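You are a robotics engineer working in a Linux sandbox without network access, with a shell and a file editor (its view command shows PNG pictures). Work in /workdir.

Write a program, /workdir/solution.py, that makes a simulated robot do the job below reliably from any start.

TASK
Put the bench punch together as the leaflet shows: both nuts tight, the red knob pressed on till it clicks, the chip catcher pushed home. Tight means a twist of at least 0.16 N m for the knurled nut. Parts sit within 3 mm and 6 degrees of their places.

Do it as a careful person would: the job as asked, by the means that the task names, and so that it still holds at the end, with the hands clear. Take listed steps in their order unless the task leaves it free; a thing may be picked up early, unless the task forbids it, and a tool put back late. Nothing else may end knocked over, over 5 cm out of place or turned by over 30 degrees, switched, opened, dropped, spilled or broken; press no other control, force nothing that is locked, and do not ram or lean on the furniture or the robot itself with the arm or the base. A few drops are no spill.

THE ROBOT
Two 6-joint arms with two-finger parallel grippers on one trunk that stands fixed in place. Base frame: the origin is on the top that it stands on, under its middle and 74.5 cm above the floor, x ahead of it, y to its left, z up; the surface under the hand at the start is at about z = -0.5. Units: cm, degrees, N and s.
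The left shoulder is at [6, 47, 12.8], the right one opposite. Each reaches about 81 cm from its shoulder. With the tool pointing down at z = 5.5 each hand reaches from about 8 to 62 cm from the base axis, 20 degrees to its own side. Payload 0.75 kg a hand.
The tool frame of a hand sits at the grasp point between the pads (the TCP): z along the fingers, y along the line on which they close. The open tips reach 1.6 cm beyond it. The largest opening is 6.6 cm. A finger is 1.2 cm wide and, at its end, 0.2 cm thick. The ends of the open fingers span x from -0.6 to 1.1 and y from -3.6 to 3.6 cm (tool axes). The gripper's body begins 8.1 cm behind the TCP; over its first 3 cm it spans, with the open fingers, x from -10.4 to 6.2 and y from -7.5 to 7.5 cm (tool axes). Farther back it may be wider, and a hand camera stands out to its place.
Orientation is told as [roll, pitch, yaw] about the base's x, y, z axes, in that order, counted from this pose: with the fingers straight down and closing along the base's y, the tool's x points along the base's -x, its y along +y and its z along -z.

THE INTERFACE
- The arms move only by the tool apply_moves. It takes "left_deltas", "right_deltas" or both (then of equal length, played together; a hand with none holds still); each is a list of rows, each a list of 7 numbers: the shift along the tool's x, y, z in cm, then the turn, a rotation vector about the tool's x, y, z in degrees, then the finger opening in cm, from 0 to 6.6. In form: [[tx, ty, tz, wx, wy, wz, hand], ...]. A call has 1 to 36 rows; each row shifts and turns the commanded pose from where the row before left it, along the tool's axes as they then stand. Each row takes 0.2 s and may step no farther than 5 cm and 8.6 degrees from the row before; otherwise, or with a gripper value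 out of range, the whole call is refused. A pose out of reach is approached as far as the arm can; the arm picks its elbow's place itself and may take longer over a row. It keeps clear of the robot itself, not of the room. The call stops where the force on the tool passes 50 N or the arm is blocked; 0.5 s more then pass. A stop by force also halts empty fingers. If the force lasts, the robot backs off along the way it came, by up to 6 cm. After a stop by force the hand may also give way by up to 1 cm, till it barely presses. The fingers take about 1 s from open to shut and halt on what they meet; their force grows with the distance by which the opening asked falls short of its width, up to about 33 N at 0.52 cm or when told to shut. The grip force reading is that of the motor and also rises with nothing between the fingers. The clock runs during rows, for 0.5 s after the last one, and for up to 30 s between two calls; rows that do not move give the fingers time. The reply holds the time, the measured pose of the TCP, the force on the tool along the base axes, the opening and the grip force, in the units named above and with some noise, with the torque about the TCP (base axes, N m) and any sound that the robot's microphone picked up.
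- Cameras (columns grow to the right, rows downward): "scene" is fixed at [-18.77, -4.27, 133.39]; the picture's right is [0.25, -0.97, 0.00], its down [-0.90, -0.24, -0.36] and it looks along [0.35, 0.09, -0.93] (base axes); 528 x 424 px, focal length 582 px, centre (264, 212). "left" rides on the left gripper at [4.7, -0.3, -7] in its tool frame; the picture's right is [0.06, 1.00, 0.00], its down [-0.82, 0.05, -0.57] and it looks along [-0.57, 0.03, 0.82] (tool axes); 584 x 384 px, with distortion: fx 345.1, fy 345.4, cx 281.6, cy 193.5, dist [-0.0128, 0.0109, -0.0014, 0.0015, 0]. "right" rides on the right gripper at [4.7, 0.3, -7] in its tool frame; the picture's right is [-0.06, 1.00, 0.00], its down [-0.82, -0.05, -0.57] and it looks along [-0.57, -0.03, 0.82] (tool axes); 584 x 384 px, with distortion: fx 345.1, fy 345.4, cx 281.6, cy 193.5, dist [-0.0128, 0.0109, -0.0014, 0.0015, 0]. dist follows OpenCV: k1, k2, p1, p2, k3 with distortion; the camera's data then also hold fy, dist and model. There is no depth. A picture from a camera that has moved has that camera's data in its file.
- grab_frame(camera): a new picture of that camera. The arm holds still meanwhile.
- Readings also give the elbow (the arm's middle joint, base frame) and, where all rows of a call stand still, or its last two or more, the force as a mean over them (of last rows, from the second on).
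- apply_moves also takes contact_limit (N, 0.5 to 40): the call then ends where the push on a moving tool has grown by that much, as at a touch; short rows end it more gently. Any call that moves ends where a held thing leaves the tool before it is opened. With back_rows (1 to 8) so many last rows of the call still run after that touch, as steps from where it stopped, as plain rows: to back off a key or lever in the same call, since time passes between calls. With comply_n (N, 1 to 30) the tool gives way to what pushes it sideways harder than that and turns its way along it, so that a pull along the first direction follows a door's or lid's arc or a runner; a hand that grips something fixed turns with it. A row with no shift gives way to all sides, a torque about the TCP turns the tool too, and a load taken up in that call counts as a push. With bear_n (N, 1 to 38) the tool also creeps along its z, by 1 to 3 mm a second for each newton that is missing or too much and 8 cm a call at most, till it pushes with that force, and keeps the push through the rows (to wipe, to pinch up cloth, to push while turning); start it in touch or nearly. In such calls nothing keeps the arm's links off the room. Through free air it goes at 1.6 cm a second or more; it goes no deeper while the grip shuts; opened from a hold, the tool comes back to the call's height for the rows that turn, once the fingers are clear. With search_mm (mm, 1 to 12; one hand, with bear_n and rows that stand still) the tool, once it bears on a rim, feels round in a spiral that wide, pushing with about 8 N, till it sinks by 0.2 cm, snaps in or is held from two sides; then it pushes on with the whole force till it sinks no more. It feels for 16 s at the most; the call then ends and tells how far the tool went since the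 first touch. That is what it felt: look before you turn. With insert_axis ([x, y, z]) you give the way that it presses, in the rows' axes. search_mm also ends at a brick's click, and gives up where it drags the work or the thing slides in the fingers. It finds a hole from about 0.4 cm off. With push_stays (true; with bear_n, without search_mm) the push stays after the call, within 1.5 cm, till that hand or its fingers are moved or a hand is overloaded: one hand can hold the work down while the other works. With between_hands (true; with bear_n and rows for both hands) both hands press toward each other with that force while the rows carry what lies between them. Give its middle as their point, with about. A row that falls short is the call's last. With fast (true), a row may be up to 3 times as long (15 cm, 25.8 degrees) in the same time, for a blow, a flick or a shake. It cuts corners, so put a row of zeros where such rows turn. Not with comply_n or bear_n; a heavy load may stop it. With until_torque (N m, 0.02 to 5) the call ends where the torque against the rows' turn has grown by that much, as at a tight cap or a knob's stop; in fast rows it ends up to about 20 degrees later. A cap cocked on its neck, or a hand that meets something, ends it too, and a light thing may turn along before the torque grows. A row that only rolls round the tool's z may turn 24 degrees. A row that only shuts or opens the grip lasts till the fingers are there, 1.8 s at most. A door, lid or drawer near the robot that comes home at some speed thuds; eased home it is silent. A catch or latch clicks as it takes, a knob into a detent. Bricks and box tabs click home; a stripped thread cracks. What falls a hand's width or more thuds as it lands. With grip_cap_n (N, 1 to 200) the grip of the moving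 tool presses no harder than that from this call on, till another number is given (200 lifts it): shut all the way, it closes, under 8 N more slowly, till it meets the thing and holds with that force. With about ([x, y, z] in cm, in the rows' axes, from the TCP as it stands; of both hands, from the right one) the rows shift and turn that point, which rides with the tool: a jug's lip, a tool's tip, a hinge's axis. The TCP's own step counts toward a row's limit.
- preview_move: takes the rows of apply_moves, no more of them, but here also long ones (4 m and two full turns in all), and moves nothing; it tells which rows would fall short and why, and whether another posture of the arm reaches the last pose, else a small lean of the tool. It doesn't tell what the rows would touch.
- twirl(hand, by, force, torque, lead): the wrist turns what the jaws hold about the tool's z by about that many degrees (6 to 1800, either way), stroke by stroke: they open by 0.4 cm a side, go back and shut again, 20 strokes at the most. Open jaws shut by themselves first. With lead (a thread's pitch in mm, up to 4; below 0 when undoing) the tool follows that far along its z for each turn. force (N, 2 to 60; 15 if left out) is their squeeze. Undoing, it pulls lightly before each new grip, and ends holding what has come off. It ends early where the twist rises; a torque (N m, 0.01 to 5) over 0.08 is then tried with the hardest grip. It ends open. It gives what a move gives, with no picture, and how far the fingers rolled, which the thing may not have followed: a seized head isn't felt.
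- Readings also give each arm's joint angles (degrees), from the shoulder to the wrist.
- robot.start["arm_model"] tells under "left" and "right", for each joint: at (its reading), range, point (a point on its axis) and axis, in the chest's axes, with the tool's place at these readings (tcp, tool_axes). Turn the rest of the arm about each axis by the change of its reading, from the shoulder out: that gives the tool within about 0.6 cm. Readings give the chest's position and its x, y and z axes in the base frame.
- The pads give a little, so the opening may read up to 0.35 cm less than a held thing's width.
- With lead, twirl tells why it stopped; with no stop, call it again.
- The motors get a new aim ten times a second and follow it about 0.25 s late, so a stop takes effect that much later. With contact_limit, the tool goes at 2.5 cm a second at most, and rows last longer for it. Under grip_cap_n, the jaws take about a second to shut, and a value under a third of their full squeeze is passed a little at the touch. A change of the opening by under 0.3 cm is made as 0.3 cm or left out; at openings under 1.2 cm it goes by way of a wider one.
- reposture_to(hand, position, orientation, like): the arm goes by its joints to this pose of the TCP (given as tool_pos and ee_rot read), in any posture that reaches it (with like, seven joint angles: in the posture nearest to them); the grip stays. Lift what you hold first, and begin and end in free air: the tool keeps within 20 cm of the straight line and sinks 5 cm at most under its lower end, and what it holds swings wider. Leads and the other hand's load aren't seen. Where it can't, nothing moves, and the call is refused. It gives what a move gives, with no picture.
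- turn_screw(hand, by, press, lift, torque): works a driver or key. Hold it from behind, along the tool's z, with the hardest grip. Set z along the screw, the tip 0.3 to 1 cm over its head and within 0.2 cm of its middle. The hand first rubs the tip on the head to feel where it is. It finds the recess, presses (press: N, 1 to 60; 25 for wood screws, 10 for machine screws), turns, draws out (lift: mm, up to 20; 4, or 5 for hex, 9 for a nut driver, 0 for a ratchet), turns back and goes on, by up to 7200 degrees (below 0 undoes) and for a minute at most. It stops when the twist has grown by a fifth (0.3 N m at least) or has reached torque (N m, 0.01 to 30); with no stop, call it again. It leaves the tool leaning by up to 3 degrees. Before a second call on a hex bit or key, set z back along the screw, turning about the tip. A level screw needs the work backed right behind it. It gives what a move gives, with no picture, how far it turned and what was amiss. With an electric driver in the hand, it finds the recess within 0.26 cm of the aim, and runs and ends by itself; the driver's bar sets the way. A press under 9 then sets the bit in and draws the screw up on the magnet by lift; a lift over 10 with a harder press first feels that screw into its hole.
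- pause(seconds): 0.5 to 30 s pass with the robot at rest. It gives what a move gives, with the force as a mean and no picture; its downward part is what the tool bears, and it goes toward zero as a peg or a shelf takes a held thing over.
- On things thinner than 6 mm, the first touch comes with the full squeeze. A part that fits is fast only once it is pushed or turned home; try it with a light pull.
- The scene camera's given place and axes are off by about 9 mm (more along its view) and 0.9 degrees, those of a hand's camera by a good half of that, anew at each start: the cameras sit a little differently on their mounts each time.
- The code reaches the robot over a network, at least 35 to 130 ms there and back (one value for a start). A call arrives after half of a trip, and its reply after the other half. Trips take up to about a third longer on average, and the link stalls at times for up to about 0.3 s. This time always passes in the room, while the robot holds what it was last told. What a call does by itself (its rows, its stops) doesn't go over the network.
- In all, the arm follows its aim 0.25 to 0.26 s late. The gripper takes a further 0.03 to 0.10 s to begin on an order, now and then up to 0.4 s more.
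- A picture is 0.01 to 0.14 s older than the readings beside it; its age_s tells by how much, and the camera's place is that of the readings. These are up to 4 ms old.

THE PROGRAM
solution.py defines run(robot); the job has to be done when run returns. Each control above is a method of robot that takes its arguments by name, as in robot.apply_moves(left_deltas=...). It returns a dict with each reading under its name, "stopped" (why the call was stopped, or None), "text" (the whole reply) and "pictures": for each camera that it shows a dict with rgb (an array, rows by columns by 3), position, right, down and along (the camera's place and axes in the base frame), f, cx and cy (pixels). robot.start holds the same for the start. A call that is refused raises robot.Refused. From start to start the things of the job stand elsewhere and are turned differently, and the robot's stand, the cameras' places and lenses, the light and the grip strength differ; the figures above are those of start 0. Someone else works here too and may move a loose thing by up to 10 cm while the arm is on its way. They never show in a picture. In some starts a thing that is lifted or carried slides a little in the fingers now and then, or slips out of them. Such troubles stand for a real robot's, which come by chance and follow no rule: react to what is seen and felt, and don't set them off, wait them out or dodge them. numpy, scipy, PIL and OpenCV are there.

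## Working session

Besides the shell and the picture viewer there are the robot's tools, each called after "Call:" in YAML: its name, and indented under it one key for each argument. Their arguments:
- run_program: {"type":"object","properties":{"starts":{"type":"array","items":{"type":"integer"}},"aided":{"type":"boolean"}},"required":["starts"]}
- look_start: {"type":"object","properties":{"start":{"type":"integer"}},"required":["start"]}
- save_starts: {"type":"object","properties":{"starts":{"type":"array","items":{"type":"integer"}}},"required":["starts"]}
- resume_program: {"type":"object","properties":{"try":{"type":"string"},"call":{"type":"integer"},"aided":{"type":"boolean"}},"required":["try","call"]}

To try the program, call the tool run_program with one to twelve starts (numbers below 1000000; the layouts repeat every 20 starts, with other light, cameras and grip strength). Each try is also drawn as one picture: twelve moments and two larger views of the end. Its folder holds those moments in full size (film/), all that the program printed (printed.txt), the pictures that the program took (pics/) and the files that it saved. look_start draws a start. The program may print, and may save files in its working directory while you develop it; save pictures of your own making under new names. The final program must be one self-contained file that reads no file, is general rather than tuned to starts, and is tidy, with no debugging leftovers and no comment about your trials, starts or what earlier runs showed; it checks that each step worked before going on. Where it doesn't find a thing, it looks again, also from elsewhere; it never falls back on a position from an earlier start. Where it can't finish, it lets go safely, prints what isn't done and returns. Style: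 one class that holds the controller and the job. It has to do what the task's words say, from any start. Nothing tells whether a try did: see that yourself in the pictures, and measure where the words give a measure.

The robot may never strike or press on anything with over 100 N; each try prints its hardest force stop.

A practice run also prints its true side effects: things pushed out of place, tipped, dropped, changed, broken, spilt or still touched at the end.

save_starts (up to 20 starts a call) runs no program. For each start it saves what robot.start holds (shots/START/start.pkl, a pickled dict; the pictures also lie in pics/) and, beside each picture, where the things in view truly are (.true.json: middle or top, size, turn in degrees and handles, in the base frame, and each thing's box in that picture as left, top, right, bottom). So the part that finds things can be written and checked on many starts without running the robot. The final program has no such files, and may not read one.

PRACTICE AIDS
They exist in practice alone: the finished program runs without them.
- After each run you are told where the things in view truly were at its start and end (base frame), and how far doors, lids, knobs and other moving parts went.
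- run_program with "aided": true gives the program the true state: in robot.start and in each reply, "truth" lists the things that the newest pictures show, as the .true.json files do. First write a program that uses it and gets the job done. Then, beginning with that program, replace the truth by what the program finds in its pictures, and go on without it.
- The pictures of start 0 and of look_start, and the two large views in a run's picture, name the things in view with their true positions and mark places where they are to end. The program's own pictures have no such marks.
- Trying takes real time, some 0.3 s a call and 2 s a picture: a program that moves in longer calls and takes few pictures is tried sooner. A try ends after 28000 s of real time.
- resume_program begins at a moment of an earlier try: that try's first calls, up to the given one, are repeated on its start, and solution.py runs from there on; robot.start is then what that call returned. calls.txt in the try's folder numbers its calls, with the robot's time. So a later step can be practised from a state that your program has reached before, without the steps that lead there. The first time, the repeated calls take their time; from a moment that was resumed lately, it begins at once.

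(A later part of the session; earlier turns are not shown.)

```bash
cd /workdir && ls && wc -l src/*.py && cat src/a_math.py src/b_edges.py
```

```text
__pycache__
build.py
dev
mont.py
pics
runs
shots
solution.py
src
start0
tmp
    83 src/a_math.py
   245 src/b_edges.py
   102 src/c_arm.py
   126 src/d_parts.py
   272 src/f_move.py
   449 src/g_see.py
   217 src/h_hand.py
   380 src/i_job.py
  1874 total
"""Puts the bench punch together with two soft-jointed arms and their hand cameras.

The robot first learns the errors of its cameras and joints by looking at the punch's base from many sides, and finds
all parts by fitting their edges to its pictures. It then follows the leaflet: bushes, guide block, springs, cutter
pins, press bar, nuts, knob, chip catcher. Each part is looked at before it is taken, in the hand, and at its place;
a step that goes wrong is begun anew. Lengths are in cm, angles in degrees, forces in N.
"""
import itertools
from types import SimpleNamespace as Record

import cv2
import numpy as np
from numpy.linalg import inv, norm
from scipy.sparse.csgraph import dijkstra
from scipy.spatial.distance import cdist
from scipy.spatial.transform import Rotation

EX, EY, EZ = np.eye(3)
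DEG = np.pi / 180


# ---------------------------------------------------------------------------- poses (4 x 4, cm)

def frame(rotation=np.eye(3), position=(0, 0, 0)):
    pose = np.eye(4)
    pose[:3, :3], pose[:3, 3] = rotation, position
    return pose


def shift(*offset):
    return frame(position=np.hstack(offset))


def turn(axis, degrees):
    return frame(cv2.Rodrigues(np.asarray(axis, float) * degrees * DEG)[0])


def from_twist(twist):
    """Pose from a shift (cm) and a rotation vector (degrees)."""
    return frame(cv2.Rodrigues(np.asarray(twist[3:], float) * DEG)[0], twist[:3])


def to_twist(pose):
    return np.r_[pose[:3, 3], Rotation.from_matrix(pose[:3, :3]).as_rotvec(degrees=True)]


def adjoint(pose):
    """The matrix that takes a twist along a pose's own axes to the frame in which the pose is given."""
    rotation = pose[:3, :3]
    return np.block([[rotation, np.cross(pose[:3, 3], rotation.T).T * DEG], [np.zeros((3, 3)), rotation]])


def apply(pose, points):
    return np.asarray(points, float) @ pose[:3, :3].T + pose[:3, 3]


def unit(vectors):
    return vectors / np.maximum(norm(vectors, axis=-1, keepdims=True), 1e-9)


def angle_between(a, b):
    return np.arccos(np.clip(unit(a) @ unit(b), -1, 1)) / DEG


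def swing(a, b):
    """The smallest rotation that takes direction a to direction b."""
    axis = np.cross(unit(a), unit(b))
    if norm(axis) < 1e-9:
        axis = np.cross(a, [0.6, 0.8, 0.1])
    return turn(unit(axis), angle_between(a, b))


def about(point, motion):
    return shift(point) @ motion @ shift(-np.asarray(point, float))


def heading(vector):
    return np.arctan2(vector[1], vector[0]) / DEG


def blend(a, b, share):
    rotation = to_twist(inv(a) @ b)[3:] * share
    return frame(a[:3, :3] @ turn(rotation, 1)[:3, :3], a[:3, 3] + share * (b[:3, 3] - a[:3, 3]))


# ---------------------------------------------------------------------------- shapes and their edges

def make_shape(boxes=(), rods=(), rings=(), lines=(), spacing=0.3):
    """A rigid thing made of boxes (x0, x1, y0, y1, z0, z1) and upright rods (x, y, r, z0, z1).

    rings (x, y, r, z) and lines (from, to) are further edges, such as the mouths of holes.
    """
    boxes, rods = np.reshape(boxes, (-1, 3, 2)).astype(float), np.reshape(rods, (-1, 5)).astype(float)
    shape = Record(boxes=boxes, rods=rods, spacing=spacing)
    points, tangents = [], []

    def along(a, b):
        count = max(2, int(norm(b - a) / spacing))
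        return a + np.outer((np.arange(count) + 0.5) / count, b - a)

    for box, axis, i, j in itertools.product(boxes, range(3), (0, 1), (0, 1)):
        u, v = (axis + 1) % 3, (axis + 2) % 3
        ends = np.zeros((2, 3))
        ends[:, axis], ends[:, u], ends[:, v] = box[axis], box[u, i], box[v, j]
        edge = along(*ends)
        filled = sum(distance_to(shape, edge + a * np.eye(3)[u] + b * np.eye(3)[v]) < 0
                     for a in (-0.02, 0.02) for b in (-0.02, 0.02))
        points.append(edge[filled % 2 == 1])
        tangents.append(np.tile(np.eye(3)[axis], (len(points[-1]), 1)))
    for a, b in np.reshape(lines, (-1, 2, 3)).astype(float):
        points.append(along(a, b))
        tangents.append(np.tile(unit(b - a), (len(points[-1]), 1)))
    for x, y, radius, z in [*rings, *((*rod[:3], z) for rod in rods for z in rod[3:])]:
        angles = np.linspace(0, 2 * np.pi, max(20, int(2 * np.pi * radius / spacing)), endpoint=False)
        outward = np.c_[np.cos(angles), np.sin(angles), 0 * angles]
        points.append([x, y, z] + radius * outward)
        tangents.append(np.cross(EZ, outward))
    shape.points, shape.tangents = np.vstack(points), np.vstack(tangents)
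    shape.low, shape.high = shape.points.min(0), shape.points.max(0)
    shape.middle = (shape.low + shape.high) / 2
    return shape


def distance_to(shape, points):
    """Signed distance from points in the shape's own frame to its surface."""
    nearest = np.full(len(points), np.inf)
    excesses = [np.maximum(box[:, 0] - points, points - box[:, 1]) for box in shape.boxes]
    excesses += [np.c_[np.hypot(points[:, 0] - x, points[:, 1] - y) - radius,
                       np.maximum(z0 - points[:, 2], points[:, 2] - z1)] for x, y, radius, z0, z1 in shape.rods]
    for excess in excesses:
        nearest = np.minimum(nearest, norm(np.maximum(excess, 0), axis=1) + np.minimum(excess.max(1), 0))
    return nearest


def hidden_by(shape, points, eye, margin):
    """Which of the points the shape, grown by margin, hides from the eye (all in the shape's frame)."""
    rays = eye - points
    rays[np.abs(rays) < 1e-9] = 1e-9
    hidden = np.zeros(len(points), bool)
    for box in shape.boxes:
        a, b = (box[:, 0] - margin - points) / rays, (box[:, 1] + margin - points) / rays
        hidden |= np.maximum(np.minimum(a, b).max(1), 0) < np.minimum(np.maximum(a, b).min(1), 1)
    for x, y, radius, z0, z1 in shape.rods:
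        offset, square = points[:, :2] - [x, y], (rays[:, :2] ** 2).sum(1)
        middle = -(offset * rays[:, :2]).sum(1) / square
        half = np.sqrt(np.maximum(middle ** 2 - ((offset ** 2).sum(1) - (radius + margin) ** 2) / square, 0))
        a, b = (z0 - margin - points[:, 2]) / rays[:, 2], (z1 + margin - points[:, 2]) / rays[:, 2]
        hidden |= (np.maximum(np.maximum(np.minimum(a, b), middle - half), 0)
                   < np.minimum(np.minimum(np.maximum(a, b), middle + half), 1))
    return hidden


def outline(shape, eye):
    """Points and tangents of the edges that a shape shows to an eye given in its own frame."""
    points, tangents = [shape.points], [shape.tangents]
    for x, y, radius, z0, z1 in shape.rods:
        offset = eye[:2] - [x, y]
        if norm(offset) > 1.5 * radius:
            count = max(2, int((z1 - z0) / shape.spacing))
            heights = z0 + (np.arange(count) + 0.5) / count * (z1 - z0)
            for side in (-1, 1):
                angle = np.arctan2(offset[1], offset[0]) + side * np.arccos(radius / norm(offset))
                points.append([x + radius * np.cos(angle), y + radius * np.sin(angle), 0] + np.outer(heights, EZ))
                tangents.append(np.tile(EZ, (count, 1)))
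    points, tangents = np.vstack(points), np.vstack(tangents)
    seen = ~hidden_by(shape, points, eye, -0.015)
    return points[seen], tangents[seen]


# ---------------------------------------------------------------------------- fitting shapes to pictures

def make_view(picture):
    """An undistorted picture, with its tones in linear light: brightness and two colour differences."""
    lens = np.array([[picture["f"], 0, picture["cx"] - 0.5],
                     [0, picture.get("fy", picture["f"]), picture["cy"] - 0.5], [0, 0, 1]])
    rgb = np.asarray(picture["rgb"], np.float32)
    if "dist" in picture:
        maps = cv2.initUndistortRectifyMap(lens, np.asarray(picture["dist"], float), None, lens,
                                           rgb.shape[1::-1], cv2.CV_32FC1)
        rgb = np.clip(cv2.remap(rgb, *maps, cv2.INTER_CUBIC, borderMode=cv2.BORDER_REPLICATE), 0, 255)
    red, green, blue = cv2.split(cv2.GaussianBlur(rgb ** 2, (0, 0), 0.7))
    tones = cv2.merge([(red + 2 * green + blue) / 4, 1.2 * (red - blue), 1.2 * (green - (red + blue) / 2)])
    return Record(rgb=np.uint8(rgb), tones=tones, lens=lens, free=np.ones(rgb.shape[:2], np.uint8),
                  blockers=[], fields={})


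def as_contrast(change, brightness):
    """A change of tone scaled so that edges in the shade count as much as those in the light."""
    level = np.sqrt(brightness + 25)
    return change / (2 * level * (level + 60))


def camera_pose(picture):
    axes = np.c_[picture["right"], picture["down"], picture["along"]]
    return frame(Rotation.from_matrix(axes).as_matrix(), picture["position"])


def project(view, points):
    return points[..., :2] / np.maximum(points[..., 2:], 0.1) * view.lens.diagonal()[:2] + view.lens[:2, 2]


def sample(image, pixels, border=cv2.BORDER_REPLICATE):
    pixels = np.asarray(pixels, np.float32)
    values = cv2.remap(image, pixels.reshape(len(pixels), -1, 2), None, cv2.INTER_LINEAR, borderMode=border)
    return values.reshape(pixels.shape[:-1] + image.shape[2:])


def in_sight(view, points, own=None):
    """Which points (camera frame) lie in the picture, hidden neither by the fingers nor by a known thing."""
    seen = points[:, 2] > 2
    if seen.any():
        seen &= sample(view.free, project(view, points), cv2.BORDER_CONSTANT) > 0
    for thing, thing_from_camera in view.blockers:
        if thing is not own and seen.any():
            seen[seen] = ~hidden_by(thing.shape, apply(thing_from_camera, points[seen]), thing_from_camera[:3, 3], 0.03)
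    return seen


def visible_edges(view, thing, camera_from_thing):
    """Edge points of a thing that a view should show: (own frame, pixels, normals in the picture)."""
    points, tangents = outline(thing.shape, inv(camera_from_thing)[:3, 3])
    local = apply(camera_from_thing, points)
    seen = in_sight(view, local, thing)
    points, local = points[seen], local[seen]
    pixels = project(view, local)
    run = unit(project(view, local + 0.01 * tangents[seen] @ camera_from_thing[:3, :3].T) - pixels)
    return points, pixels, run[:, ::-1] * [-1, 1]


def edge_strength(view, pixels, normals, reach):
    """Change of tone and brightness at each edge point, every half pixel from -reach to reach along its normal."""
    offsets = np.arange(-reach - 0.5, reach + 0.75, 0.5)
    spots = pixels[:, None] + offsets[:, None] * normals[:, None]
    run = (normals[:, ::-1] * [1, -1])[:, None]
    profile = sum(sample(view.tones, spots + side * run) for side in (-1.2, 0, 1.2)) / 3
    return offsets[1:-1], norm(profile[:, 2:] - profile[:, :-2], axis=2), profile[:, 2:-2, 0]


def nearest_edges(view, pixels, normals, reach):
    """For each edge point, how far along its normal the likeliest real edge lies, and a weight for it."""
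    offsets, strength, brightness = edge_strength(view, pixels, normals, reach)
    left, middle, right = strength[:, :-2], strength[:, 1:-1], strength[:, 2:]
    contrast = np.minimum(as_contrast(middle, brightness), 0.15)
    merit = np.where((middle >= left) & (middle > right) & (contrast > 0.012), np.sqrt(contrast), 0)
    best = np.arange(len(pixels)), np.argmax(merit * np.exp(-(offsets[1:-1] / reach) ** 2), axis=1)
    bend = np.minimum(left[best] - 2 * middle[best] + right[best], -1e-6)
    found = offsets[1:-1][best[1]] + np.clip(0.25 * (left[best] - right[best]) / bend, -0.25, 0.25)
    return found, np.minimum(merit[best] ** 2 / 0.05, 1)


def fit_pose(pose, sightings, spread, reaches=(8, 5, 3, 2, 2), prior=None):
    """Adjust a pose until model edges lie on the edges in the pictures.

    A sighting (view, thing, before, after) has the thing at before @ pose @ after in the view's camera frame.
    spread is how far (cm, degrees, along the pose's own axes) the result may plausibly lie from prior.
    Returns the pose, the share of edge points that met an edge, their number, and the covariance.
    """
    prior = pose if prior is None else prior
    stiffness = np.diag(1 / np.asarray(spread, float) ** 2)
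    result = Record(pose=pose, share=0.0, count=0, covariance=inv(stiffness))
    for reach in reaches:
        slopes, gaps, weights = [], [], []
        for view, thing, before, after in sightings:
            mount = before @ pose
            points, pixels, normals = visible_edges(view, thing, mount @ after)
            if len(points):
                points = apply(after, points)
                local = apply(mount, points)
                pull = normals * view.lens.diagonal()[:2] / local[:, 2:]
                pull = np.c_[pull, -(pull * local[:, :2]).sum(1) / local[:, 2]] @ mount[:3, :3]
                gap, weight = nearest_edges(view, pixels, normals, reach)
                slopes.append(np.c_[pull, np.cross(points, pull) * DEG])
                gaps.append(gap)
                weights.append(weight)
        if not gaps:
            break
        slopes, gaps, weights = np.vstack(slopes), np.hstack(gaps), np.hstack(weights)
        strayed, step, noise = to_twist(inv(prior) @ pose), np.zeros(6), max(1.0, reach / 3)
        for scale in np.maximum(np.array([1, 0.5, 0.3, 0.2, 0.2]) * reach, 0.5):
            trust = weights / (1 + ((gaps - slopes @ step) / scale) ** 2) ** 2 / noise ** 2
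            normal = slopes.T @ (slopes * trust[:, None]) + stiffness
            step = np.linalg.solve(normal, slopes.T @ (trust * gaps) - stiffness @ strayed)
        pose = pose @ from_twist(step)
        met = np.sqrt(weights) * (np.abs(gaps - slopes @ step) < 1.0)
        result = Record(pose=pose, share=met.mean(), count=met.sum(), covariance=inv(normal))
    return result


def edge_field(view, blur):
    """Thin edges as vectors at twice their angle, smeared out by blur pixels, for coarse matching."""
    if not view.fields:
        gx, gy = (cv2.Scharr(view.tones, -1, i, 1 - i, scale=1 / 32) for i in (1, 0))
        doubled = np.dstack([(gx * gx - gy * gy).sum(2), 2 * (gx * gy).sum(2)])
        strength = as_contrast(np.sqrt(norm(doubled, axis=2)), view.tones[..., 0])
        angle = np.arctan2(doubled[..., 1], doubled[..., 0]) / 2
        grid, across = np.dstack(np.indices(angle.shape)[::-1]), np.dstack([np.cos(angle), np.sin(angle)])
        near = np.maximum(*(sample(strength, grid + side * across) for side in (-1, 1)))
        far = np.minimum(*(sample(strength, grid + side * across) for side in (-3, 3)))
        crest = (strength >= near) * np.sqrt(np.clip((strength - far - 0.008) / 0.04, 0, 1))
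        view.fields[0] = np.int8(100 * unit(doubled) * (crest * view.free)[..., None])
    if blur not in view.fields:
        smeared = cv2.GaussianBlur(np.float32(view.fields[0]), (0, 0), blur) * blur * 2.5
        view.fields[blur] = np.int16(np.dstack([smeared * view.free[..., None], view.free]))
    return view.fields[blur]


def match_shifts(view, points, tangents, offsets, blur):
    """How well edge points (camera frame) meet the picture's edges at each offset: (sum of fits, points in sight)."""
    field, sums, counts = edge_field(view, blur), [], []
    (fx, _, cx), (_, fy, cy), _ = view.lens.tolist()
    points, (tx, ty, tz) = np.float32(points), np.float32(tangents).T
    for batch in np.array_split(np.float32(offsets), 1 + len(offsets) // 500):
        x, y, z = (batch[:, i, None] + points[:, i] for i in range(3))
        x, y = x / np.maximum(z, 0.01), y / np.maximum(z, 0.01)
        columns, rows, du, dv = x * fx + cx, y * fy + cy, tx - tz * x, ty - tz * y
        found = cv2.remap(field, columns, rows, cv2.INTER_NEAREST)
        fits = (found[..., 0] * (dv * dv - du * du) - found[..., 1] * 2 * du * dv) / (du * du + dv * dv + 1e-9)
        sums.append(np.minimum(fits / 100, 1).sum(1))
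        counts.append(found[..., 2].sum(1))
    return np.hstack(sums), np.hstack(counts)


def lattice(xs, ys, zs=(0,)):
    return np.stack(np.meshgrid(xs, ys, zs, indexing="ij"), -1).reshape(-1, 3).astype(float)


def span(limit, step):
    return np.arange(-round(limit / step), round(limit / step) + 1) * step
```

```bash
cd /workdir && cat src/c_arm.py src/d_parts.py src/f_move.py
```

```text
# ---------------------------------------------------------------------------- the arms

SIDES = {"left": 1, "right": -1}
FINGERS_DOWN = turn(EY, 180)
JOINT_AXES = (2, 1, 1, 2, 1, 2)
STIFFNESS = np.array([1.25, 4.2, 4.0, 0.9, 1.5, 0.35])        # N m for each degree that a joint lags its aim
FRICTION_LAG = np.array([0.27, 0.75, 0.4, 0.1, 0.1, 0.22])    # degrees of lag that friction alone holds
RUN_UP = np.array([0.25, 0.4, 0.4, 0.4, 0.4, 0.7])            # degrees that each joint turns to be sure of its lag
OPEN = 6.6
PADS = np.array([0.33, 0, 1.15])                              # where the fingertips hold a part, in the tool frame
TIPS = np.array([0.38, 0, 1.55])
LEEWAY = 1.1                                                  # how much wider than a part the fingers open
TRAVEL_GAP, ARM_GAP = 2.6, 1.6
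LIFT = 4.0 * EZ                                               # frees any part from its holder
REGRIP = 2.5                                                  # what setting a part down costs in a plan
STAND = make_shape(boxes=[(-14, 17, y - 10.5, y + 10.5, -2, 0) for y in (-47, 47)],
                   rods=[(0, 0, 5.8, -2, 3), (0, 0, 2.5, 0, 90),
                         *((6, y, radius, 0, top) for y in (-47, 47) for radius, top in ((10.3, 0.7), (9, 8), (7.8, 16)))])


def make_chain(start, hand):
    """Link lengths and joint ranges of one arm; the left arm's angles are counted like the right one's."""
    model = start["arm_model"][hand]
    points, used = np.array(model["point"]), [0, 1, 3, 4, 5, 6]
    upper = points[3] - points[1]
    return Record(shoulder=points[1] + start["chest position"], upper=norm(upper), fore=norm(points[5] - points[3]),
                  hand=norm(model["tcp"] - points[5]), crook=angle_between(upper, EZ) * np.sign(
                      upper[:2] @ (points[5] - points[1])[:2]) - model["at"][1],
                  limits=np.array(model["range"])[used], used=used,
                  signs=np.where(np.array(JOINT_AXES) == 2, -SIDES[hand], 1))


def link_frames(chain, joints):
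    """The frames of the six joints and, last, of the tool."""
    links = (chain.shoulder, (0, 0, 0), turn(EY, chain.crook)[:3, 2] * chain.upper, EZ * chain.fore, (0, 0, 0), (0, 0, 0))
    pose, frames = np.eye(4), []
    for link, axis, angle in zip(links, JOINT_AXES, joints):
        pose = pose @ frame(cv2.Rodrigues(np.eye(3)[axis] * angle * DEG)[0], link)
        frames.append(pose)
    return frames + [pose @ shift(0, 0, chain.hand)]


def forward(chain, joints):
    return link_frames(chain, joints)[-1]


def jacobian(chain, joints):
    """Shift (cm) and turn (rad) of the tool along the base axes for one radian of each joint."""
    *frames, tool = link_frames(chain, joints)
    axes = np.array([pose[:3, axis] for pose, axis in zip(frames, JOINT_AXES)])
    return np.c_[np.cross(axes, tool[:3, 3] - np.array(frames)[:, :3, 3]), axes].T


def inverse(chain, pose):
    """Joint angles, elbow up and wrist bent forward, for a pose of the tool; None beyond the arm's length."""
    wrist = pose[:3, 3] - chain.hand * pose[:3, 2] - chain.shoulder
    span = norm(wrist)
    if not 3 < span < chain.upper + chain.fore - 0.05:
        return None
    raised = np.arccos((chain.upper ** 2 + span ** 2 - chain.fore ** 2) / (2 * chain.upper * span)) / DEG
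    lowered = np.arccos((chain.fore ** 2 + span ** 2 - chain.upper ** 2) / (2 * chain.fore * span)) / DEG
    slope, waist = angle_between(wrist, EZ), heading(wrist)
    shoulder = slope - raised - chain.crook
    rest = (turn(EZ, waist) @ turn(EY, slope + lowered))[:3, :3].T @ pose[:3, :3]
    return np.array([waist, shoulder, slope + lowered - shoulder, heading(rest[:, 2]),
                     np.arccos(np.clip(rest[2, 2], -1, 1)) / DEG, heading([-rest[2, 0], rest[2, 1]])])


def finger_edges(width):
    """The edges of both fingers that the hand's own camera sees, in the tool frame."""
    lines = np.array([[(0.87, -0.01, 1.56), (-0.118, -0.01, 1.56)], [(-0.118, -0.015, 1.56), (-1.768, 0.446, -3)],
                      [(0.87, 0.2, 1.56), (1.466, 1.49, -1.4)]]) + EY * width / 2
    return Record(shape=make_shape(lines=np.vstack([lines, lines * [1, -1, 1]]), spacing=0.12))


def mask_fingers(view, camera_from_tool, width):
    blade = [(0.87, 0, 1.54), (-0.11, 0, 1.54), (0.87, 0.19, 1.54), (-2.3, 0.6, -4.5), (1.95, 2.56, -3.85),
             (1.95, 0.55, -3.85), (-2.3, 3, -4.5)]
    for side in (-1, 1):
        root = list(itertools.product((-2.3, 2.45 - 0.15 * side), (1.5, 6), (-4.4, -4.8)))
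        for corners in (blade, root):
            pixels = project(view, apply(camera_from_tool, (corners + EY * width / 2) * [1, side, 1]))
            hull = cv2.convexHull(np.round(pixels).astype(np.int32))
            cv2.fillConvexPoly(view.free, hull, 0)
            cv2.polylines(view.free, [hull], True, 0, 7)


def gripper_spheres(width, lens):
    """Spheres (x, y, z, radius) in the tool frame that cover the gripper; the finger ends come first."""
    spheres = []
    for z in (1.42, 1.05, 0.55, -0.1, -0.95, -2.0, -3.2, -4.6, -6.5):
        rise = 1.54 - max(z, -4.6)
        radius = min(0.1 + 0.17 * rise, 1.1)
        for x in np.linspace(radius - 0.11 - 0.363 * rise, 0.87 + 0.2 * rise + 0.8 * (z < -4) - radius, 3):
            spheres += [(x, side * (width / 2 + 0.1 * rise + radius), z, radius) for side in (-1, 1)]
    spheres += [(x, y, -9.3, 1.35) for x in (-1, 1) for y in np.linspace(-6.4, 6.4, 9)]
    spheres += [(*(lens + [0.5, 0, -0.7]), 1.3), (3.3, 0, -8.7, 1.0), (5.2, 0, -8.0, 1.1)]
    spheres += [(x, y, z, 2.2) for x, z in ((-9.7, -12.6), (-7.3, -13.6)) for y in (-1.5, 1.5)]
    spheres += [(-0.7, 0, z, 3.6) for z in (-12.5, -16)] + [(0, 0, -20, 4.5)]
    return np.array(spheres)


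# ---------------------------------------------------------------------------- the things on the bench
# Each thing's frame is in the middle of its underside, z up as the leaflet shows it. The base's slot faces -y.

POST_X, DIE_X = 10.2, 4.0
FLOOR_Z, ROOF_Z, DECK_Z, PEDESTAL_Z, POST_Z = 0.52, 2.52, 3.4, 4.49, 11.92
PAIR = (-1, 1)
ROUND = ("bush", "spring", "pin", "nut", "knob")
FLAT = ("bar", "guide", "catcher")
BOARDS = ("parts board", "bar board")
FIXTURES = ("base", *BOARDS)
SOLID = ("base", *FLAT, *ROUND)
ROUND_PARTS = 9
TIGHT, WRIST_FRICTION = 0.16, 0.12                            # N m
HOLD_DOWN = 28                                                # N on the base while the catcher goes in
TRIES = 6                                                     # of each step
SURE = 18                                                     # merit of a fit that leaves no doubt


def mirrored(x0, x1, *rest):
    return [(-x1, -x0, *rest), (x0, x1, *rest)]


SHAPES = {
    "base": make_shape(
        boxes=[(-11.8, 11.8, -5, 5, 0.22, FLOOR_Z), *mirrored(6.04, 11.8, -5, 5, 0.4, ROOF_Z),
               *mirrored(5.65, 7, -3.95, 4.9, 0.4, ROOF_Z), (-7, 7, 3.5, 5, 0.4, ROOF_Z),
               (-11.8, 11.8, -2.98, 5, ROOF_Z, DECK_Z), (-10, 10, 1.36, 2.97, DECK_Z, PEDESTAL_Z),
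               *mirrored(9.14, 11.54, -1.98, 2.97, DECK_Z, PEDESTAL_Z)],
        rods=[(s * POST_X, 0, 0.395, PEDESTAL_Z, POST_Z - 0.05) for s in PAIR],
        rings=[(s * DIE_X, 0, 0.76, DECK_Z) for s in PAIR]),
    "bush": make_shape(rods=[(0, 0, 0.67, 0, 0.82), (0, 0, 1.1, 0.8, 1.7)],
                       rings=[(0, 0, 0.31, 0), (0, 0, 0.31, 1.7)], spacing=0.13),
    "guide": make_shape(boxes=[(-11.39, 11.39, -1.79, 1.79, 0, 1.36)],
                        rods=[(s * DIE_X, 0, 0.45, 1.36, 1.8) for s in PAIR],
                        rings=[(s * x, 0, r, z) for s in PAIR for x, r, z in (
                            (POST_X, 0.42, 0), (POST_X, 0.42, 1.36), (DIE_X, 0.31, 0), (DIE_X, 0.31, 1.8))]),
    "spring": make_shape(rods=[(0, 0, 0.82, 0.08, 2.32)], rings=[(0, 0, 0.64, 0.08), (0, 0, 0.64, 2.32)], spacing=0.13),
    "pin": make_shape(rods=[(0, 0, 0.3, 0.08, 3.62), (0, 0, 0.85, 3.6, 4.6)], rings=[(0, 0, 0.75, 4.7)], spacing=0.13),
    "bar": make_shape(boxes=[(-11.38, 11.38, -1.99, 1.99, 0, 1.09)], rods=[(0, 0, 0.4, 1.09, 2.05)],
                      rings=[(s * POST_X, 0, 0.44, z) for s in PAIR for z in (0, 1.09)]),
    "nut": make_shape(rods=[(0, 0, 0.81, 0, 0.42), (0, 0, 1.34, 0.4, 1.4)],
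                      rings=[(0, 0, 0.43, 0), (0, 0, 0.43, 1.4)], spacing=0.13),
    "knob": make_shape(rods=[(0, 0, 1.11, 0, 1.35), (0, 0, 2.17, 1.33, 2.18)], rings=[(0, 0, 1.27, 2.7)], spacing=0.2),
    "catcher": make_shape(boxes=[(-5.4, 5.4, -2.15, 4.42, 0, 0.2), *mirrored(5.22, 5.4, -2.15, 4.42, 0, 1.8),
                                 (-5.4, 5.4, -2.15, -1.97, 0, 1.8), (-5.4, 5.4, 4.24, 4.42, 0, 1.8),
                                 (-1.18, 1.18, -4.45, -2.15, 0.25, 1.5)]),
    "parts board": make_shape(
        boxes=[(-8.48, 8.48, -13.48, 13.48, 0, 0.8), *mirrored(1.91, 5.09, -4.09, -0.91, 0.8, 1.68),
               *mirrored(2.11, 4.89, 8.11, 10.89, 0.8, 3.58)],
        rods=[(s * 3.5, 3.5, 0.4, 0.8, 1.9) for s in PAIR],
        rings=[(s * 3.5, y, r, z) for s in PAIR for y, r, z in ((-2.5, 0.76, 1.68), (9.5, 0.345, 3.58))], spacing=0.4),
    "bar board": make_shape(boxes=[(-12.48, 12.48, -13.48, 13.48, 0, 0.8), *mirrored(6.1, 6.9, 0.05, 4.65, 0.8, 1.78),
                                   *mirrored(6.1, 6.9, 7.65, 12.2, 0.8, 1.78)], spacing=0.4),
    "leaflet": make_shape(boxes=[(-21, 21, 0, 29.7, -0.3, 0)], spacing=0.7),
}

# The ways in which a round part may come to rest: its tilt, and in how many directions that is tried.
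RESTS = {
    "bush": ((0, 1), (30, 6), (62, 12), (90, 12), (120, 12), (150, 6), (180, 1)),
    "spring": ((0, 1), (30, 6), (62, 12), (90, 13)),
    "pin": ((0, 1), (66, 24), (82, 24), (97, 24), (180, 1)),
    "nut": ((0, 1), (25, 6), (50, 12), (90, 12), (125, 12), (155, 6), (180, 1)),
    "knob": ((0, 1), (28, 8), (54, 14), (90, 14), (150, 8), (180, 1)),
}

# Where the pads can hold each part, how wide it is there, how it is turned between them, and how far it may pitch.
# Only the first hold serves to fit the part; the others serve to lay it down more handily.
ACROSS, ALONG = [turn(EZ, 0), turn(EZ, 180)], [turn(EZ, 90), turn(EZ, 270)]
ENDWISE = [spin @ turn(EX, 90) for spin in ACROSS]
HOLDS = {
    "base": [((0, 2.165, 4.15), 1.61, ACROSS, 40)],
    "bush": [((0, 0, z), 2.18, ACROSS[:1], 140) for z in (1.32, 0.95)] + [((0, 0.1, 0.85), 1.7, ENDWISE, 0)],
    "guide": [((x, 0, 0.7), 3.58, ACROSS[:1], 40) for x in (0, -2.2, 2.2)],
    "spring": [((0, 0, 1.3), 1.64, ACROSS[:1], 140), ((0, 0.1, 1.2), 2.4, ENDWISE, 0)],
    "pin": [((0, 0, z), 1.69, ACROSS[:1], 140) for z in (4.15, 3.8)] + [((0, 0.3, 2.35), 4.7, ENDWISE, 0)],
    "bar": [((x, 0, 0.6), 3.98, ACROSS[:1], 40) for x in (0, -2.6, 2.6)],
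    "nut": [((0, 0, z), 2.64, ACROSS[:1], 140) for z in (0.85, 0.55)] + [((0, 0.1, 0.7), 1.4, ENDWISE, 0)],
    "knob": [((0, 0, z), 4.36, ACROSS[:1], 140) for z in (1.6, 1.4)],
    "catcher": [((0, -3.6, 0.95), 2.36, ALONG, 40), ((0, 4.33, 1.0), 0.2, ACROSS, 40),
                *(((s * 5.31, 0.8, 1.0), 0.2, ALONG, 40) for s in PAIR)],
}

# The turns that leave a part looking the same.
SPINS = [turn(EZ, angle) for angle in range(0, 360, 15)]
SYMMETRIES = {**dict.fromkeys(ROUND, SPINS), "guide": SPINS[::12], "bar": SPINS[::12], "catcher": SPINS[:1],
              "spring": SPINS + [about(1.2 * EZ, turn(EY, 180)) @ spin for spin in SPINS]}

# The leaflet's steps: part, its place on the base, and where, seen from that place, it starts to fit.
# A part may be let go short of its place: it drops the rest of the way, or the catcher gets a new grip.
STEPS = [Record(kind=kind, seat=shift(place), entry=entry, short=unit(entry) * [0, 2.8, 0.3]) for kind, place, entry in (
    *(("bush", (s * DIE_X, 0, 2.6), 0.8 * EZ) for s in PAIR),
    ("guide", (0, 0, PEDESTAL_Z), (POST_Z - PEDESTAL_Z) * EZ),
    *(("spring", (s * DIE_X, 0, 5.9), 0.45 * EZ) for s in PAIR),
    *(("pin", (s * DIE_X, 0, 4.8), 1.5 * EZ) for s in PAIR),
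    ("bar", (0, 0, 9.5), (POST_Z - 9.5) * EZ),
    *(("nut", (s * POST_X, 0, 10.7), (POST_Z - 10.7) * EZ) for s in PAIR),
    ("knob", (0, 0, 10.65), 0.9 * EZ),
    ("catcher", (0, -2.3, FLOOR_Z + 0.1), -7.1 * EY))]

# How deep a part has to be on its posts or in its slot to stay there when it is let go.
CAUGHT_AT = {"guide": 0.4, "bar": 0.4, "nut": 0.15, "knob": 0.4, "catcher": 0.7}

# The places (x, y) that the left hand's camera looks at to see its half of the bench.
SURVEY = np.array([(15, 14), (28, 14), (41, 14), (41, 27), (28, 27), (15, 27), (20, 38), (30, 40), (41, 40)])
WIDE_SURVEY = np.array([(11, 30), (11, 10), (25, 5), (38, 5), (36, 20), (24, 22), (26, 37), (28, 52), (42, 48), (48, 35), (48, 20)])


def make_thing(kind, pose=None, merit=0):
    return Record(kind=kind, shape=SHAPES[kind], pose=pose, merit=merit, step=None)


def mating_spots(kind):
    """The spots of a part, in its own frame, that have to meet a post, a hole or the slot."""
    return np.outer(PAIR, EX) * POST_X if kind in ("guide", "bar") else np.zeros((1, 3))


def middle_of(thing):
    return apply(thing.pose, thing.shape.middle)


def resting(shape, attitude):
    """A shape in an attitude, with its middle over the origin and its lowest point at z = 0."""
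    x, y, _ = apply(attitude, shape.middle)
    return shift(-x, -y, -apply(attitude, shape.points)[:, 2].min()) @ attitude


class PunchAssembler:
    """Drives both arms and puts the bench punch together."""

    def __init__(self, robot):
        self.robot, self.cause, self.home = robot, None, None
        self.troubles = (RuntimeError, LookupError, ValueError, robot.Refused)
        self.hands = [Record(name=name, chain=make_chain(robot.start, name), offsets=np.zeros(6), play=np.zeros(6),
                             sag=np.zeros(6), opening=OPEN, held=None, tried=[], bound_for=[]) for name in SIDES]
        self.things = [make_thing(kind) for kind in SHAPES if kind not in ROUND]
        self.base = self.all_of("base")[0]
        self.sightings, self.last_seen, self.heard = [], {}, ""
        self.table = -0.5
        self.take_readings(robot.start)
        for hand in self.hands:
            hand.aim = hand.read.copy()
            hand.told_mount = inv(camera_pose(robot.start["pictures"][hand.name])) @ forward(hand.chain, hand.read)
            hand.mount = hand.finger_mount = hand.told_mount

    def all_of(self, *kinds):
        return [thing for thing in self.things if thing.kind in kinds]

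    # ------------------------------------------------------------------------ talking to the robot

    def take_readings(self, reply):
        self.reply = reply
        self.heard += str(reply.get("heard", ""))
        for hand in self.hands:
            rotation = Rotation.from_euler("xyz", reply[hand.name + "_ee_rot"], degrees=True).as_matrix()
            joints = np.array(reply[hand.name + "_joint angles"])[hand.chain.used] * hand.chain.signs
            finer = inverse(hand.chain, frame(rotation, reply[hand.name + "_tool_pos"]) @ FINGERS_DOWN)
            hand.read = finer if finer is not None and np.abs(finer - joints).max() < 2 else joints
            hand.width = reply[hand.name + "_width"]

    def joints(self, hand):
        return hand.read + hand.offsets

    def tool(self, hand):
        return forward(hand.chain, self.joints(hand))

    def other(self, hand):
        return self.hands[self.hands[0] is hand]

    def rows_through(self, hand, aims):
        """Rows that lead through the aims, which are joint angles as the motors count them."""
        pose, rows = forward(hand.chain, hand.aim), []
        for aim in aims:
            goal = forward(hand.chain, aim)
            step = to_twist(inv(pose) @ goal)
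            widest = 23.5 if norm(step[:5]) < 1e-7 else 8.4
            for left in range(int(max(norm(step[:3]) / 4.8, norm(step[3:]) / widest)) + 1, 0, -1):
                following = blend(pose, goal, 1 / left)
                rows.append([*np.round(to_twist(inv(pose) @ following), 6).tolist(), float(hand.opening)])
                pose = following
            hand.play, hand.aim = np.clip(hand.play + aim - hand.aim, -FRICTION_LAG, FRICTION_LAG), np.array(aim)
        return rows

    def send(self, hand, aims, touching=False, brace=None, **options):
        """Take an arm through its aims, and the other one meanwhile to the aim brace; False if they were stopped.

        A joint lags its aim by its play within the friction, which follows from the aims, and by its sag under
        weight, which is learned from every move in free air. A stop takes the strain off both arms.
        """
        rows, partner = self.rows_through(hand, aims), self.other(hand)
        moves = {hand.name + "_deltas": rows}
        if brace is not None:
            moves[partner.name + "_deltas"] = self.rows_through(partner, [*np.linspace(partner.aim, brace, len(rows))[1:], brace])
        for first in range(0, len(rows), 36):
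            batch = {name: deltas[first:first + 36] for name, deltas in moves.items()}
            self.take_readings(self.robot.apply_moves(**batch, **options))
            if self.reply["stopped"] or "out of reach" in self.reply["text"]:
                for arm in self.hands if self.reply["stopped"] else [hand]:
                    arm.aim, arm.play = arm.read.copy(), np.clip(-arm.sag, -FRICTION_LAG, FRICTION_LAG)
                return False
        if not touching:
            hand.sag = hand.aim - hand.read - hand.play
        return True

    def set_opening(self, hand, opening):
        hand.opening = float(np.clip(opening, 0, OPEN))
        self.send(hand, [hand.aim] * 2)

    # ------------------------------------------------------------------------ reach and clearance

    def solve(self, hand, pose):
        """Joint angles for a pose of the tool, or None unless it lies comfortably within reach."""
        joints = inverse(hand.chain, pose)
        if joints is None or joints[2] < 30 or joints[4] < 12 or abs(joints[3]) > 110:
            return None
        read = joints - hand.offsets
        return joints if np.all((read > hand.chain.limits[:, 0] + 4) & (read < hand.chain.limits[:, 1] - 4)) else None

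    def arm_spheres(self, hand, joints, spheres):
        frames = link_frames(hand.chain, joints)
        links = [frames[a][:3, 3] + share * (frames[a + 1][:3, 3] - frames[a][:3, 3])
                 for a, share in ((2, 0.8), (2, 0.6), (2, 0.4), (2, 0.2), (2, 0))]
        return np.vstack([apply(frames[-1], spheres[:, :3]), links]), np.r_[spheres[:, 3], [4.0] * len(links)]

    def clearances(self, hand, path, opening, load=None, ignore=()):
        """For each set of joint angles, the room around each sphere of the arm and of a load (thing, grip)."""
        spheres = gripper_spheres(opening, inv(hand.mount)[:3, 3])
        if load:
            points = load[0].shape.points
            points = apply(load[1], points[::1 + len(points) // 90])
            spheres = np.vstack([spheres, np.c_[points, np.zeros(len(points))]])
        placed = [self.arm_spheres(hand, joints, spheres) for joints in path]
        centres, radii = np.vstack([centre for centre, _ in placed]), placed[0][1]
        room = np.minimum(centres[:, 2] - self.table, self.room_at(centres, ignore))
        partner = self.other(hand)
        for joints in [self.joints(partner), *partner.bound_for]:
            others, sizes = self.arm_spheres(partner, joints, gripper_spheres(partner.width, inv(partner.mount)[:3, 3]))
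            room = np.minimum(room, (cdist(centres, others) - sizes).min(1) - ARM_GAP)
        return room.reshape(len(path), -1) - radii

    def room_at(self, points, ignore=()):
        """Distance from points to the robot's stand and all things known to lie about."""
        room = distance_to(STAND, points)
        for thing in self.things:
            if thing.pose is not None and not any(thing is skipped for skipped in ignore):
                local = apply(inv(thing.pose), points)
                near = np.all((local > thing.shape.low - 8) & (local < thing.shape.high + 8), axis=1)
                if near.any():
                    room[near] = np.minimum(room[near], distance_to(thing.shape, local[near]))
        return room

    def fouls_stand(self, hand, joints, opening):
        """Whether the robot would stop short of a posture so as to keep clear of its own body."""
        centres, radii = self.arm_spheres(hand, joints, gripper_spheres(opening, inv(hand.mount)[:3, 3]))
        if (distance_to(STAND, centres) - radii).min() > 4:
            return False
        poses = [forward(hand.chain, aim) for aim in np.linspace(hand.aim, joints - hand.offsets + [0, 0, 0.7, 0, -0.7, 0], 6)]
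        rows = [[*to_twist(inv(a) @ b).tolist(), float(min(opening, OPEN))] for a, b in zip(poses, poses[1:])]
        return " %d (row" % len(rows) in self.robot.preview_move(**{hand.name + "_deltas": rows})["text"]

    def load_of(self, hand):
        return (hand.held, hand.grip) if hand.held else None

    # ------------------------------------------------------------------------ moving

    def raised(self, hand, joints, height):
        """Joint angles with the tool at least so high above the table, drawn in where the reach needs it."""
        pose = forward(hand.chain, joints)
        rise = self.table + height - pose[2, 3]
        if rise <= 0:
            return joints
        inward = unit((hand.chain.shoulder - pose[:3, 3]) * [1, 1, 0])
        for pull in (0, 0.15, 0.3, 0.5):
            higher = self.solve(hand, shift(rise * (EZ + pull * inward)) @ pose)
            if higher is not None and np.abs(higher - joints).max() < 90:
                return higher
        return joints - np.eye(6)[1] * rise / max(norm(pose[:3, 3] - hand.chain.shoulder), 30) / DEG

    def drawn_back(self, hand, joints, distance):
        """Joint angles with the tool drawn back along its fingers, where the reach allows it."""
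        behind = self.solve(hand, forward(hand.chain, joints) @ shift(0, 0, -distance))
        return behind if behind is not None and np.abs(behind - joints).max() < 45 else joints

    def leg(self, hand, a, b, pace):
        """Joint angles from a to b in rows of at most about pace cm, easing in and out."""
        ends = [forward(hand.chain, joints)[:3, 3] for joints in (a, (a + b) / 2, b)]
        length = max(norm(np.diff(ends, axis=0), axis=1).sum(), 0.4 * np.abs(b - a).max())
        shares = np.linspace(0, 1, int(1.3 * length / pace + np.sqrt(length / pace)) + 2)[1:]
        return [a + (b - a) * (share - 0.8 * np.sin(2 * np.pi * share) / (2 * np.pi)) for share in shares]

    def route(self, hand, goal):
        """Corner points of the lowest way to the goal that keeps clear of everything, or None."""
        start, best = self.joints(hand), (-np.inf, None)
        for back, detour, height in sorted(itertools.product((0, 7), range(6), (0, 7, 11, 15, 19, 23, 28)),
                                           key=lambda way: (way[1] > 1, way[0], way[2])):
            first, last = self.drawn_back(hand, start, back), self.drawn_back(hand, goal, back)
            a, b = self.raised(hand, first, height), self.raised(hand, last, height)
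            folded = self.raised(hand, (a + b) / 2 + [0, -18, 26, 0, -8, 0], height)
            midway = (a, folded, np.r_[a[:5], b[5]], np.r_[b[:5], a[5]], np.r_[folded[:5], b[5]],
                      self.parked(hand))[detour]
            corners = [start, first, a, midway, b, last, goal]
            path = [start] + [joints for a, b in zip(corners, corners[1:]) for joints in self.leg(hand, a, b, 2.0)]
            room = self.clearances(hand, path, hand.width, self.load_of(hand)).min(1)
            gone = np.r_[0, np.cumsum(np.abs(np.diff(path, axis=0)).max(1))]
            wanted = np.minimum(TRAVEL_GAP, np.minimum(room[0] + 0.04 * gone, room[-1] + 0.04 * (gone[-1] - gone)) - 0.1)
            spare = (room - wanted).min()
            if spare >= 0:
                return corners
            if np.all(room > np.minimum(wanted - 0.3, 0.9)):
                best = max(best, (spare, corners), key=lambda option: option[0])
        return best[1]

    def travel(self, hand, goal):
        corners = self.route(hand, goal)
        if corners is None:
            raise RuntimeError("no clear way for the %s arm" % hand.name)
        path = [joints for a, b in zip(corners, corners[1:]) if np.abs(b - a).max() > 1e-6
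                for joints in self.leg(hand, a, b, 2.8 if hand.held else 3.8)]
        if path and not self.follow(hand, path):
            raise RuntimeError("the %s arm was stopped on its way" % hand.name)

    def parked(self, hand):
        return np.array([12 * SIDES[hand.name], -22, 105, 0, 90, np.clip(self.joints(hand)[5], -90, 90)])

    def park(self, *hands):
        for hand in hands:
            if np.abs(self.joints(hand) - self.parked(hand))[:3].max() > 5:
                self.travel(hand, self.parked(hand))

    def strain(self, hand, force):
        """How far the soft joints must be aimed beyond where they are for the fingertips to push by a force (N)."""
        wrench = np.r_[force, np.cross(self.tool(hand)[:3, :3] @ PADS, force)] / 100
        return wrench @ jacobian(hand.chain, self.joints(hand)) / STIFFNESS

    def follow(self, hand, path, force=(0, 0, 0), **options):
        """Take the joints through true angles, allowing for their sag and friction and for a force to push with."""
        aims, play, last, strain = [], hand.play, self.joints(hand), self.strain(hand, force)
        for joints in path:
            way = np.clip((joints - last) / 0.12, -1, 1)
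            play = play + way ** 2 * (np.sign(way) * FRICTION_LAG - play)
            last = np.where(np.abs(way) == 1, joints, last)
            aims.append(joints - hand.offsets + hand.sag + play + strain)
        return self.send(hand, aims + aims[-1:], **options)

    def reach(self, hand, pose):
        joints = inverse(hand.chain, pose)
        if joints is None:
            raise RuntimeError("out of the %s arm's reach" % hand.name)
        return joints

    def glide(self, hand, pose, pace=1.0, **options):
        """Move the tool straight from where it truly is to a pose, by pace cm a row."""
        here = self.tool(hand)
        count = int(norm(to_twist(inv(here) @ pose) * np.repeat([1, 0.1], 3)) / pace) + 1
        return self.follow(hand, [self.reach(hand, blend(here, pose, (row + 1) / count)) for row in range(count)], **options)

    def sneak(self, hand, pose, away):
        """Come to a pose exactly: from a little way off, with every joint turning one way only, in ever shorter steps."""
        goal, sag = self.reach(hand, pose), hand.sag
        way = goal - self.reach(hand, shift(away) @ pose)
        way = np.where(way < 0, -1, 1) * np.maximum(np.abs(way), RUN_UP)
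        self.follow(hand, np.linspace(self.joints(hand), goal - 1.3 * way, 4)[1:])
        for stage, share in enumerate((0.75, 0.3, 0, 0)):
            start = self.joints(hand)
            rest = goal - share * way - start
            if stage == 3 and (self.tool(hand) - pose)[:3, 3] @ unit(away) < 0.13:
                break
            ahead = rest * way <= 0
            lag = np.where(ahead, hand.play, np.sign(way) * FRICTION_LAG) + hand.sag - hand.offsets
            aims = list(np.linspace(start, start + rest * ~ahead, 6)[1:] + lag)
            self.send(hand, aims + aims[-1:], touching=stage == 3)
            if (self.tool(hand) - forward(hand.chain, goal - share * way))[:3, 3] @ unit(away) > 0.8 + share:
                hand.sag = sag
                self.glide(hand, shift(away) @ self.tool(hand), touching=True)
                hand.aim = hand.read + hand.play + sag
                raise RuntimeError("the %s hand met something" % hand.name)
        log("    sneak", stage, apply(self.tool(hand) - pose, PADS), (self.joints(hand) - goal) * np.sign(way))  #dbg

    def roll(self, hand, angle, pace, **options):
        """Turn the wrist alone to an angle, by pace degrees a row."""
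        rows = int(abs(angle - hand.aim[5]) / pace) + 1
        return self.send(hand, np.linspace(hand.aim, np.r_[hand.aim[:5], angle], rows + 1)[1:], True, **options)

    def aim_beyond(self, hand, joints, force):
        """The aim at which the fingertips push by a force (N, base axes) once the joints are at the given angles."""
        lag = joints - self.joints(hand) + self.strain(hand, force)
        return hand.read + hand.sag + lag + np.clip(lag, -FRICTION_LAG, FRICTION_LAG)

    def lean(self, hand, aim, **options):
        return self.send(hand, [*np.linspace(hand.aim, aim, 6)[1:], aim], touching=True, **options)

    def bear(self, hand, force):
        """Stay in place and push by a force; False if the fingertips found nothing firm."""
        before = self.tool(hand)
        self.lean(hand, self.aim_beyond(hand, self.joints(hand), force))
        log("  bear", force, np.array(self.reply[hand.name + "_wrist_force"]), (self.tool(hand) - before)[:3, 3])  #dbg
        return norm((self.tool(hand) - before)[:3, 3]) < 1
```

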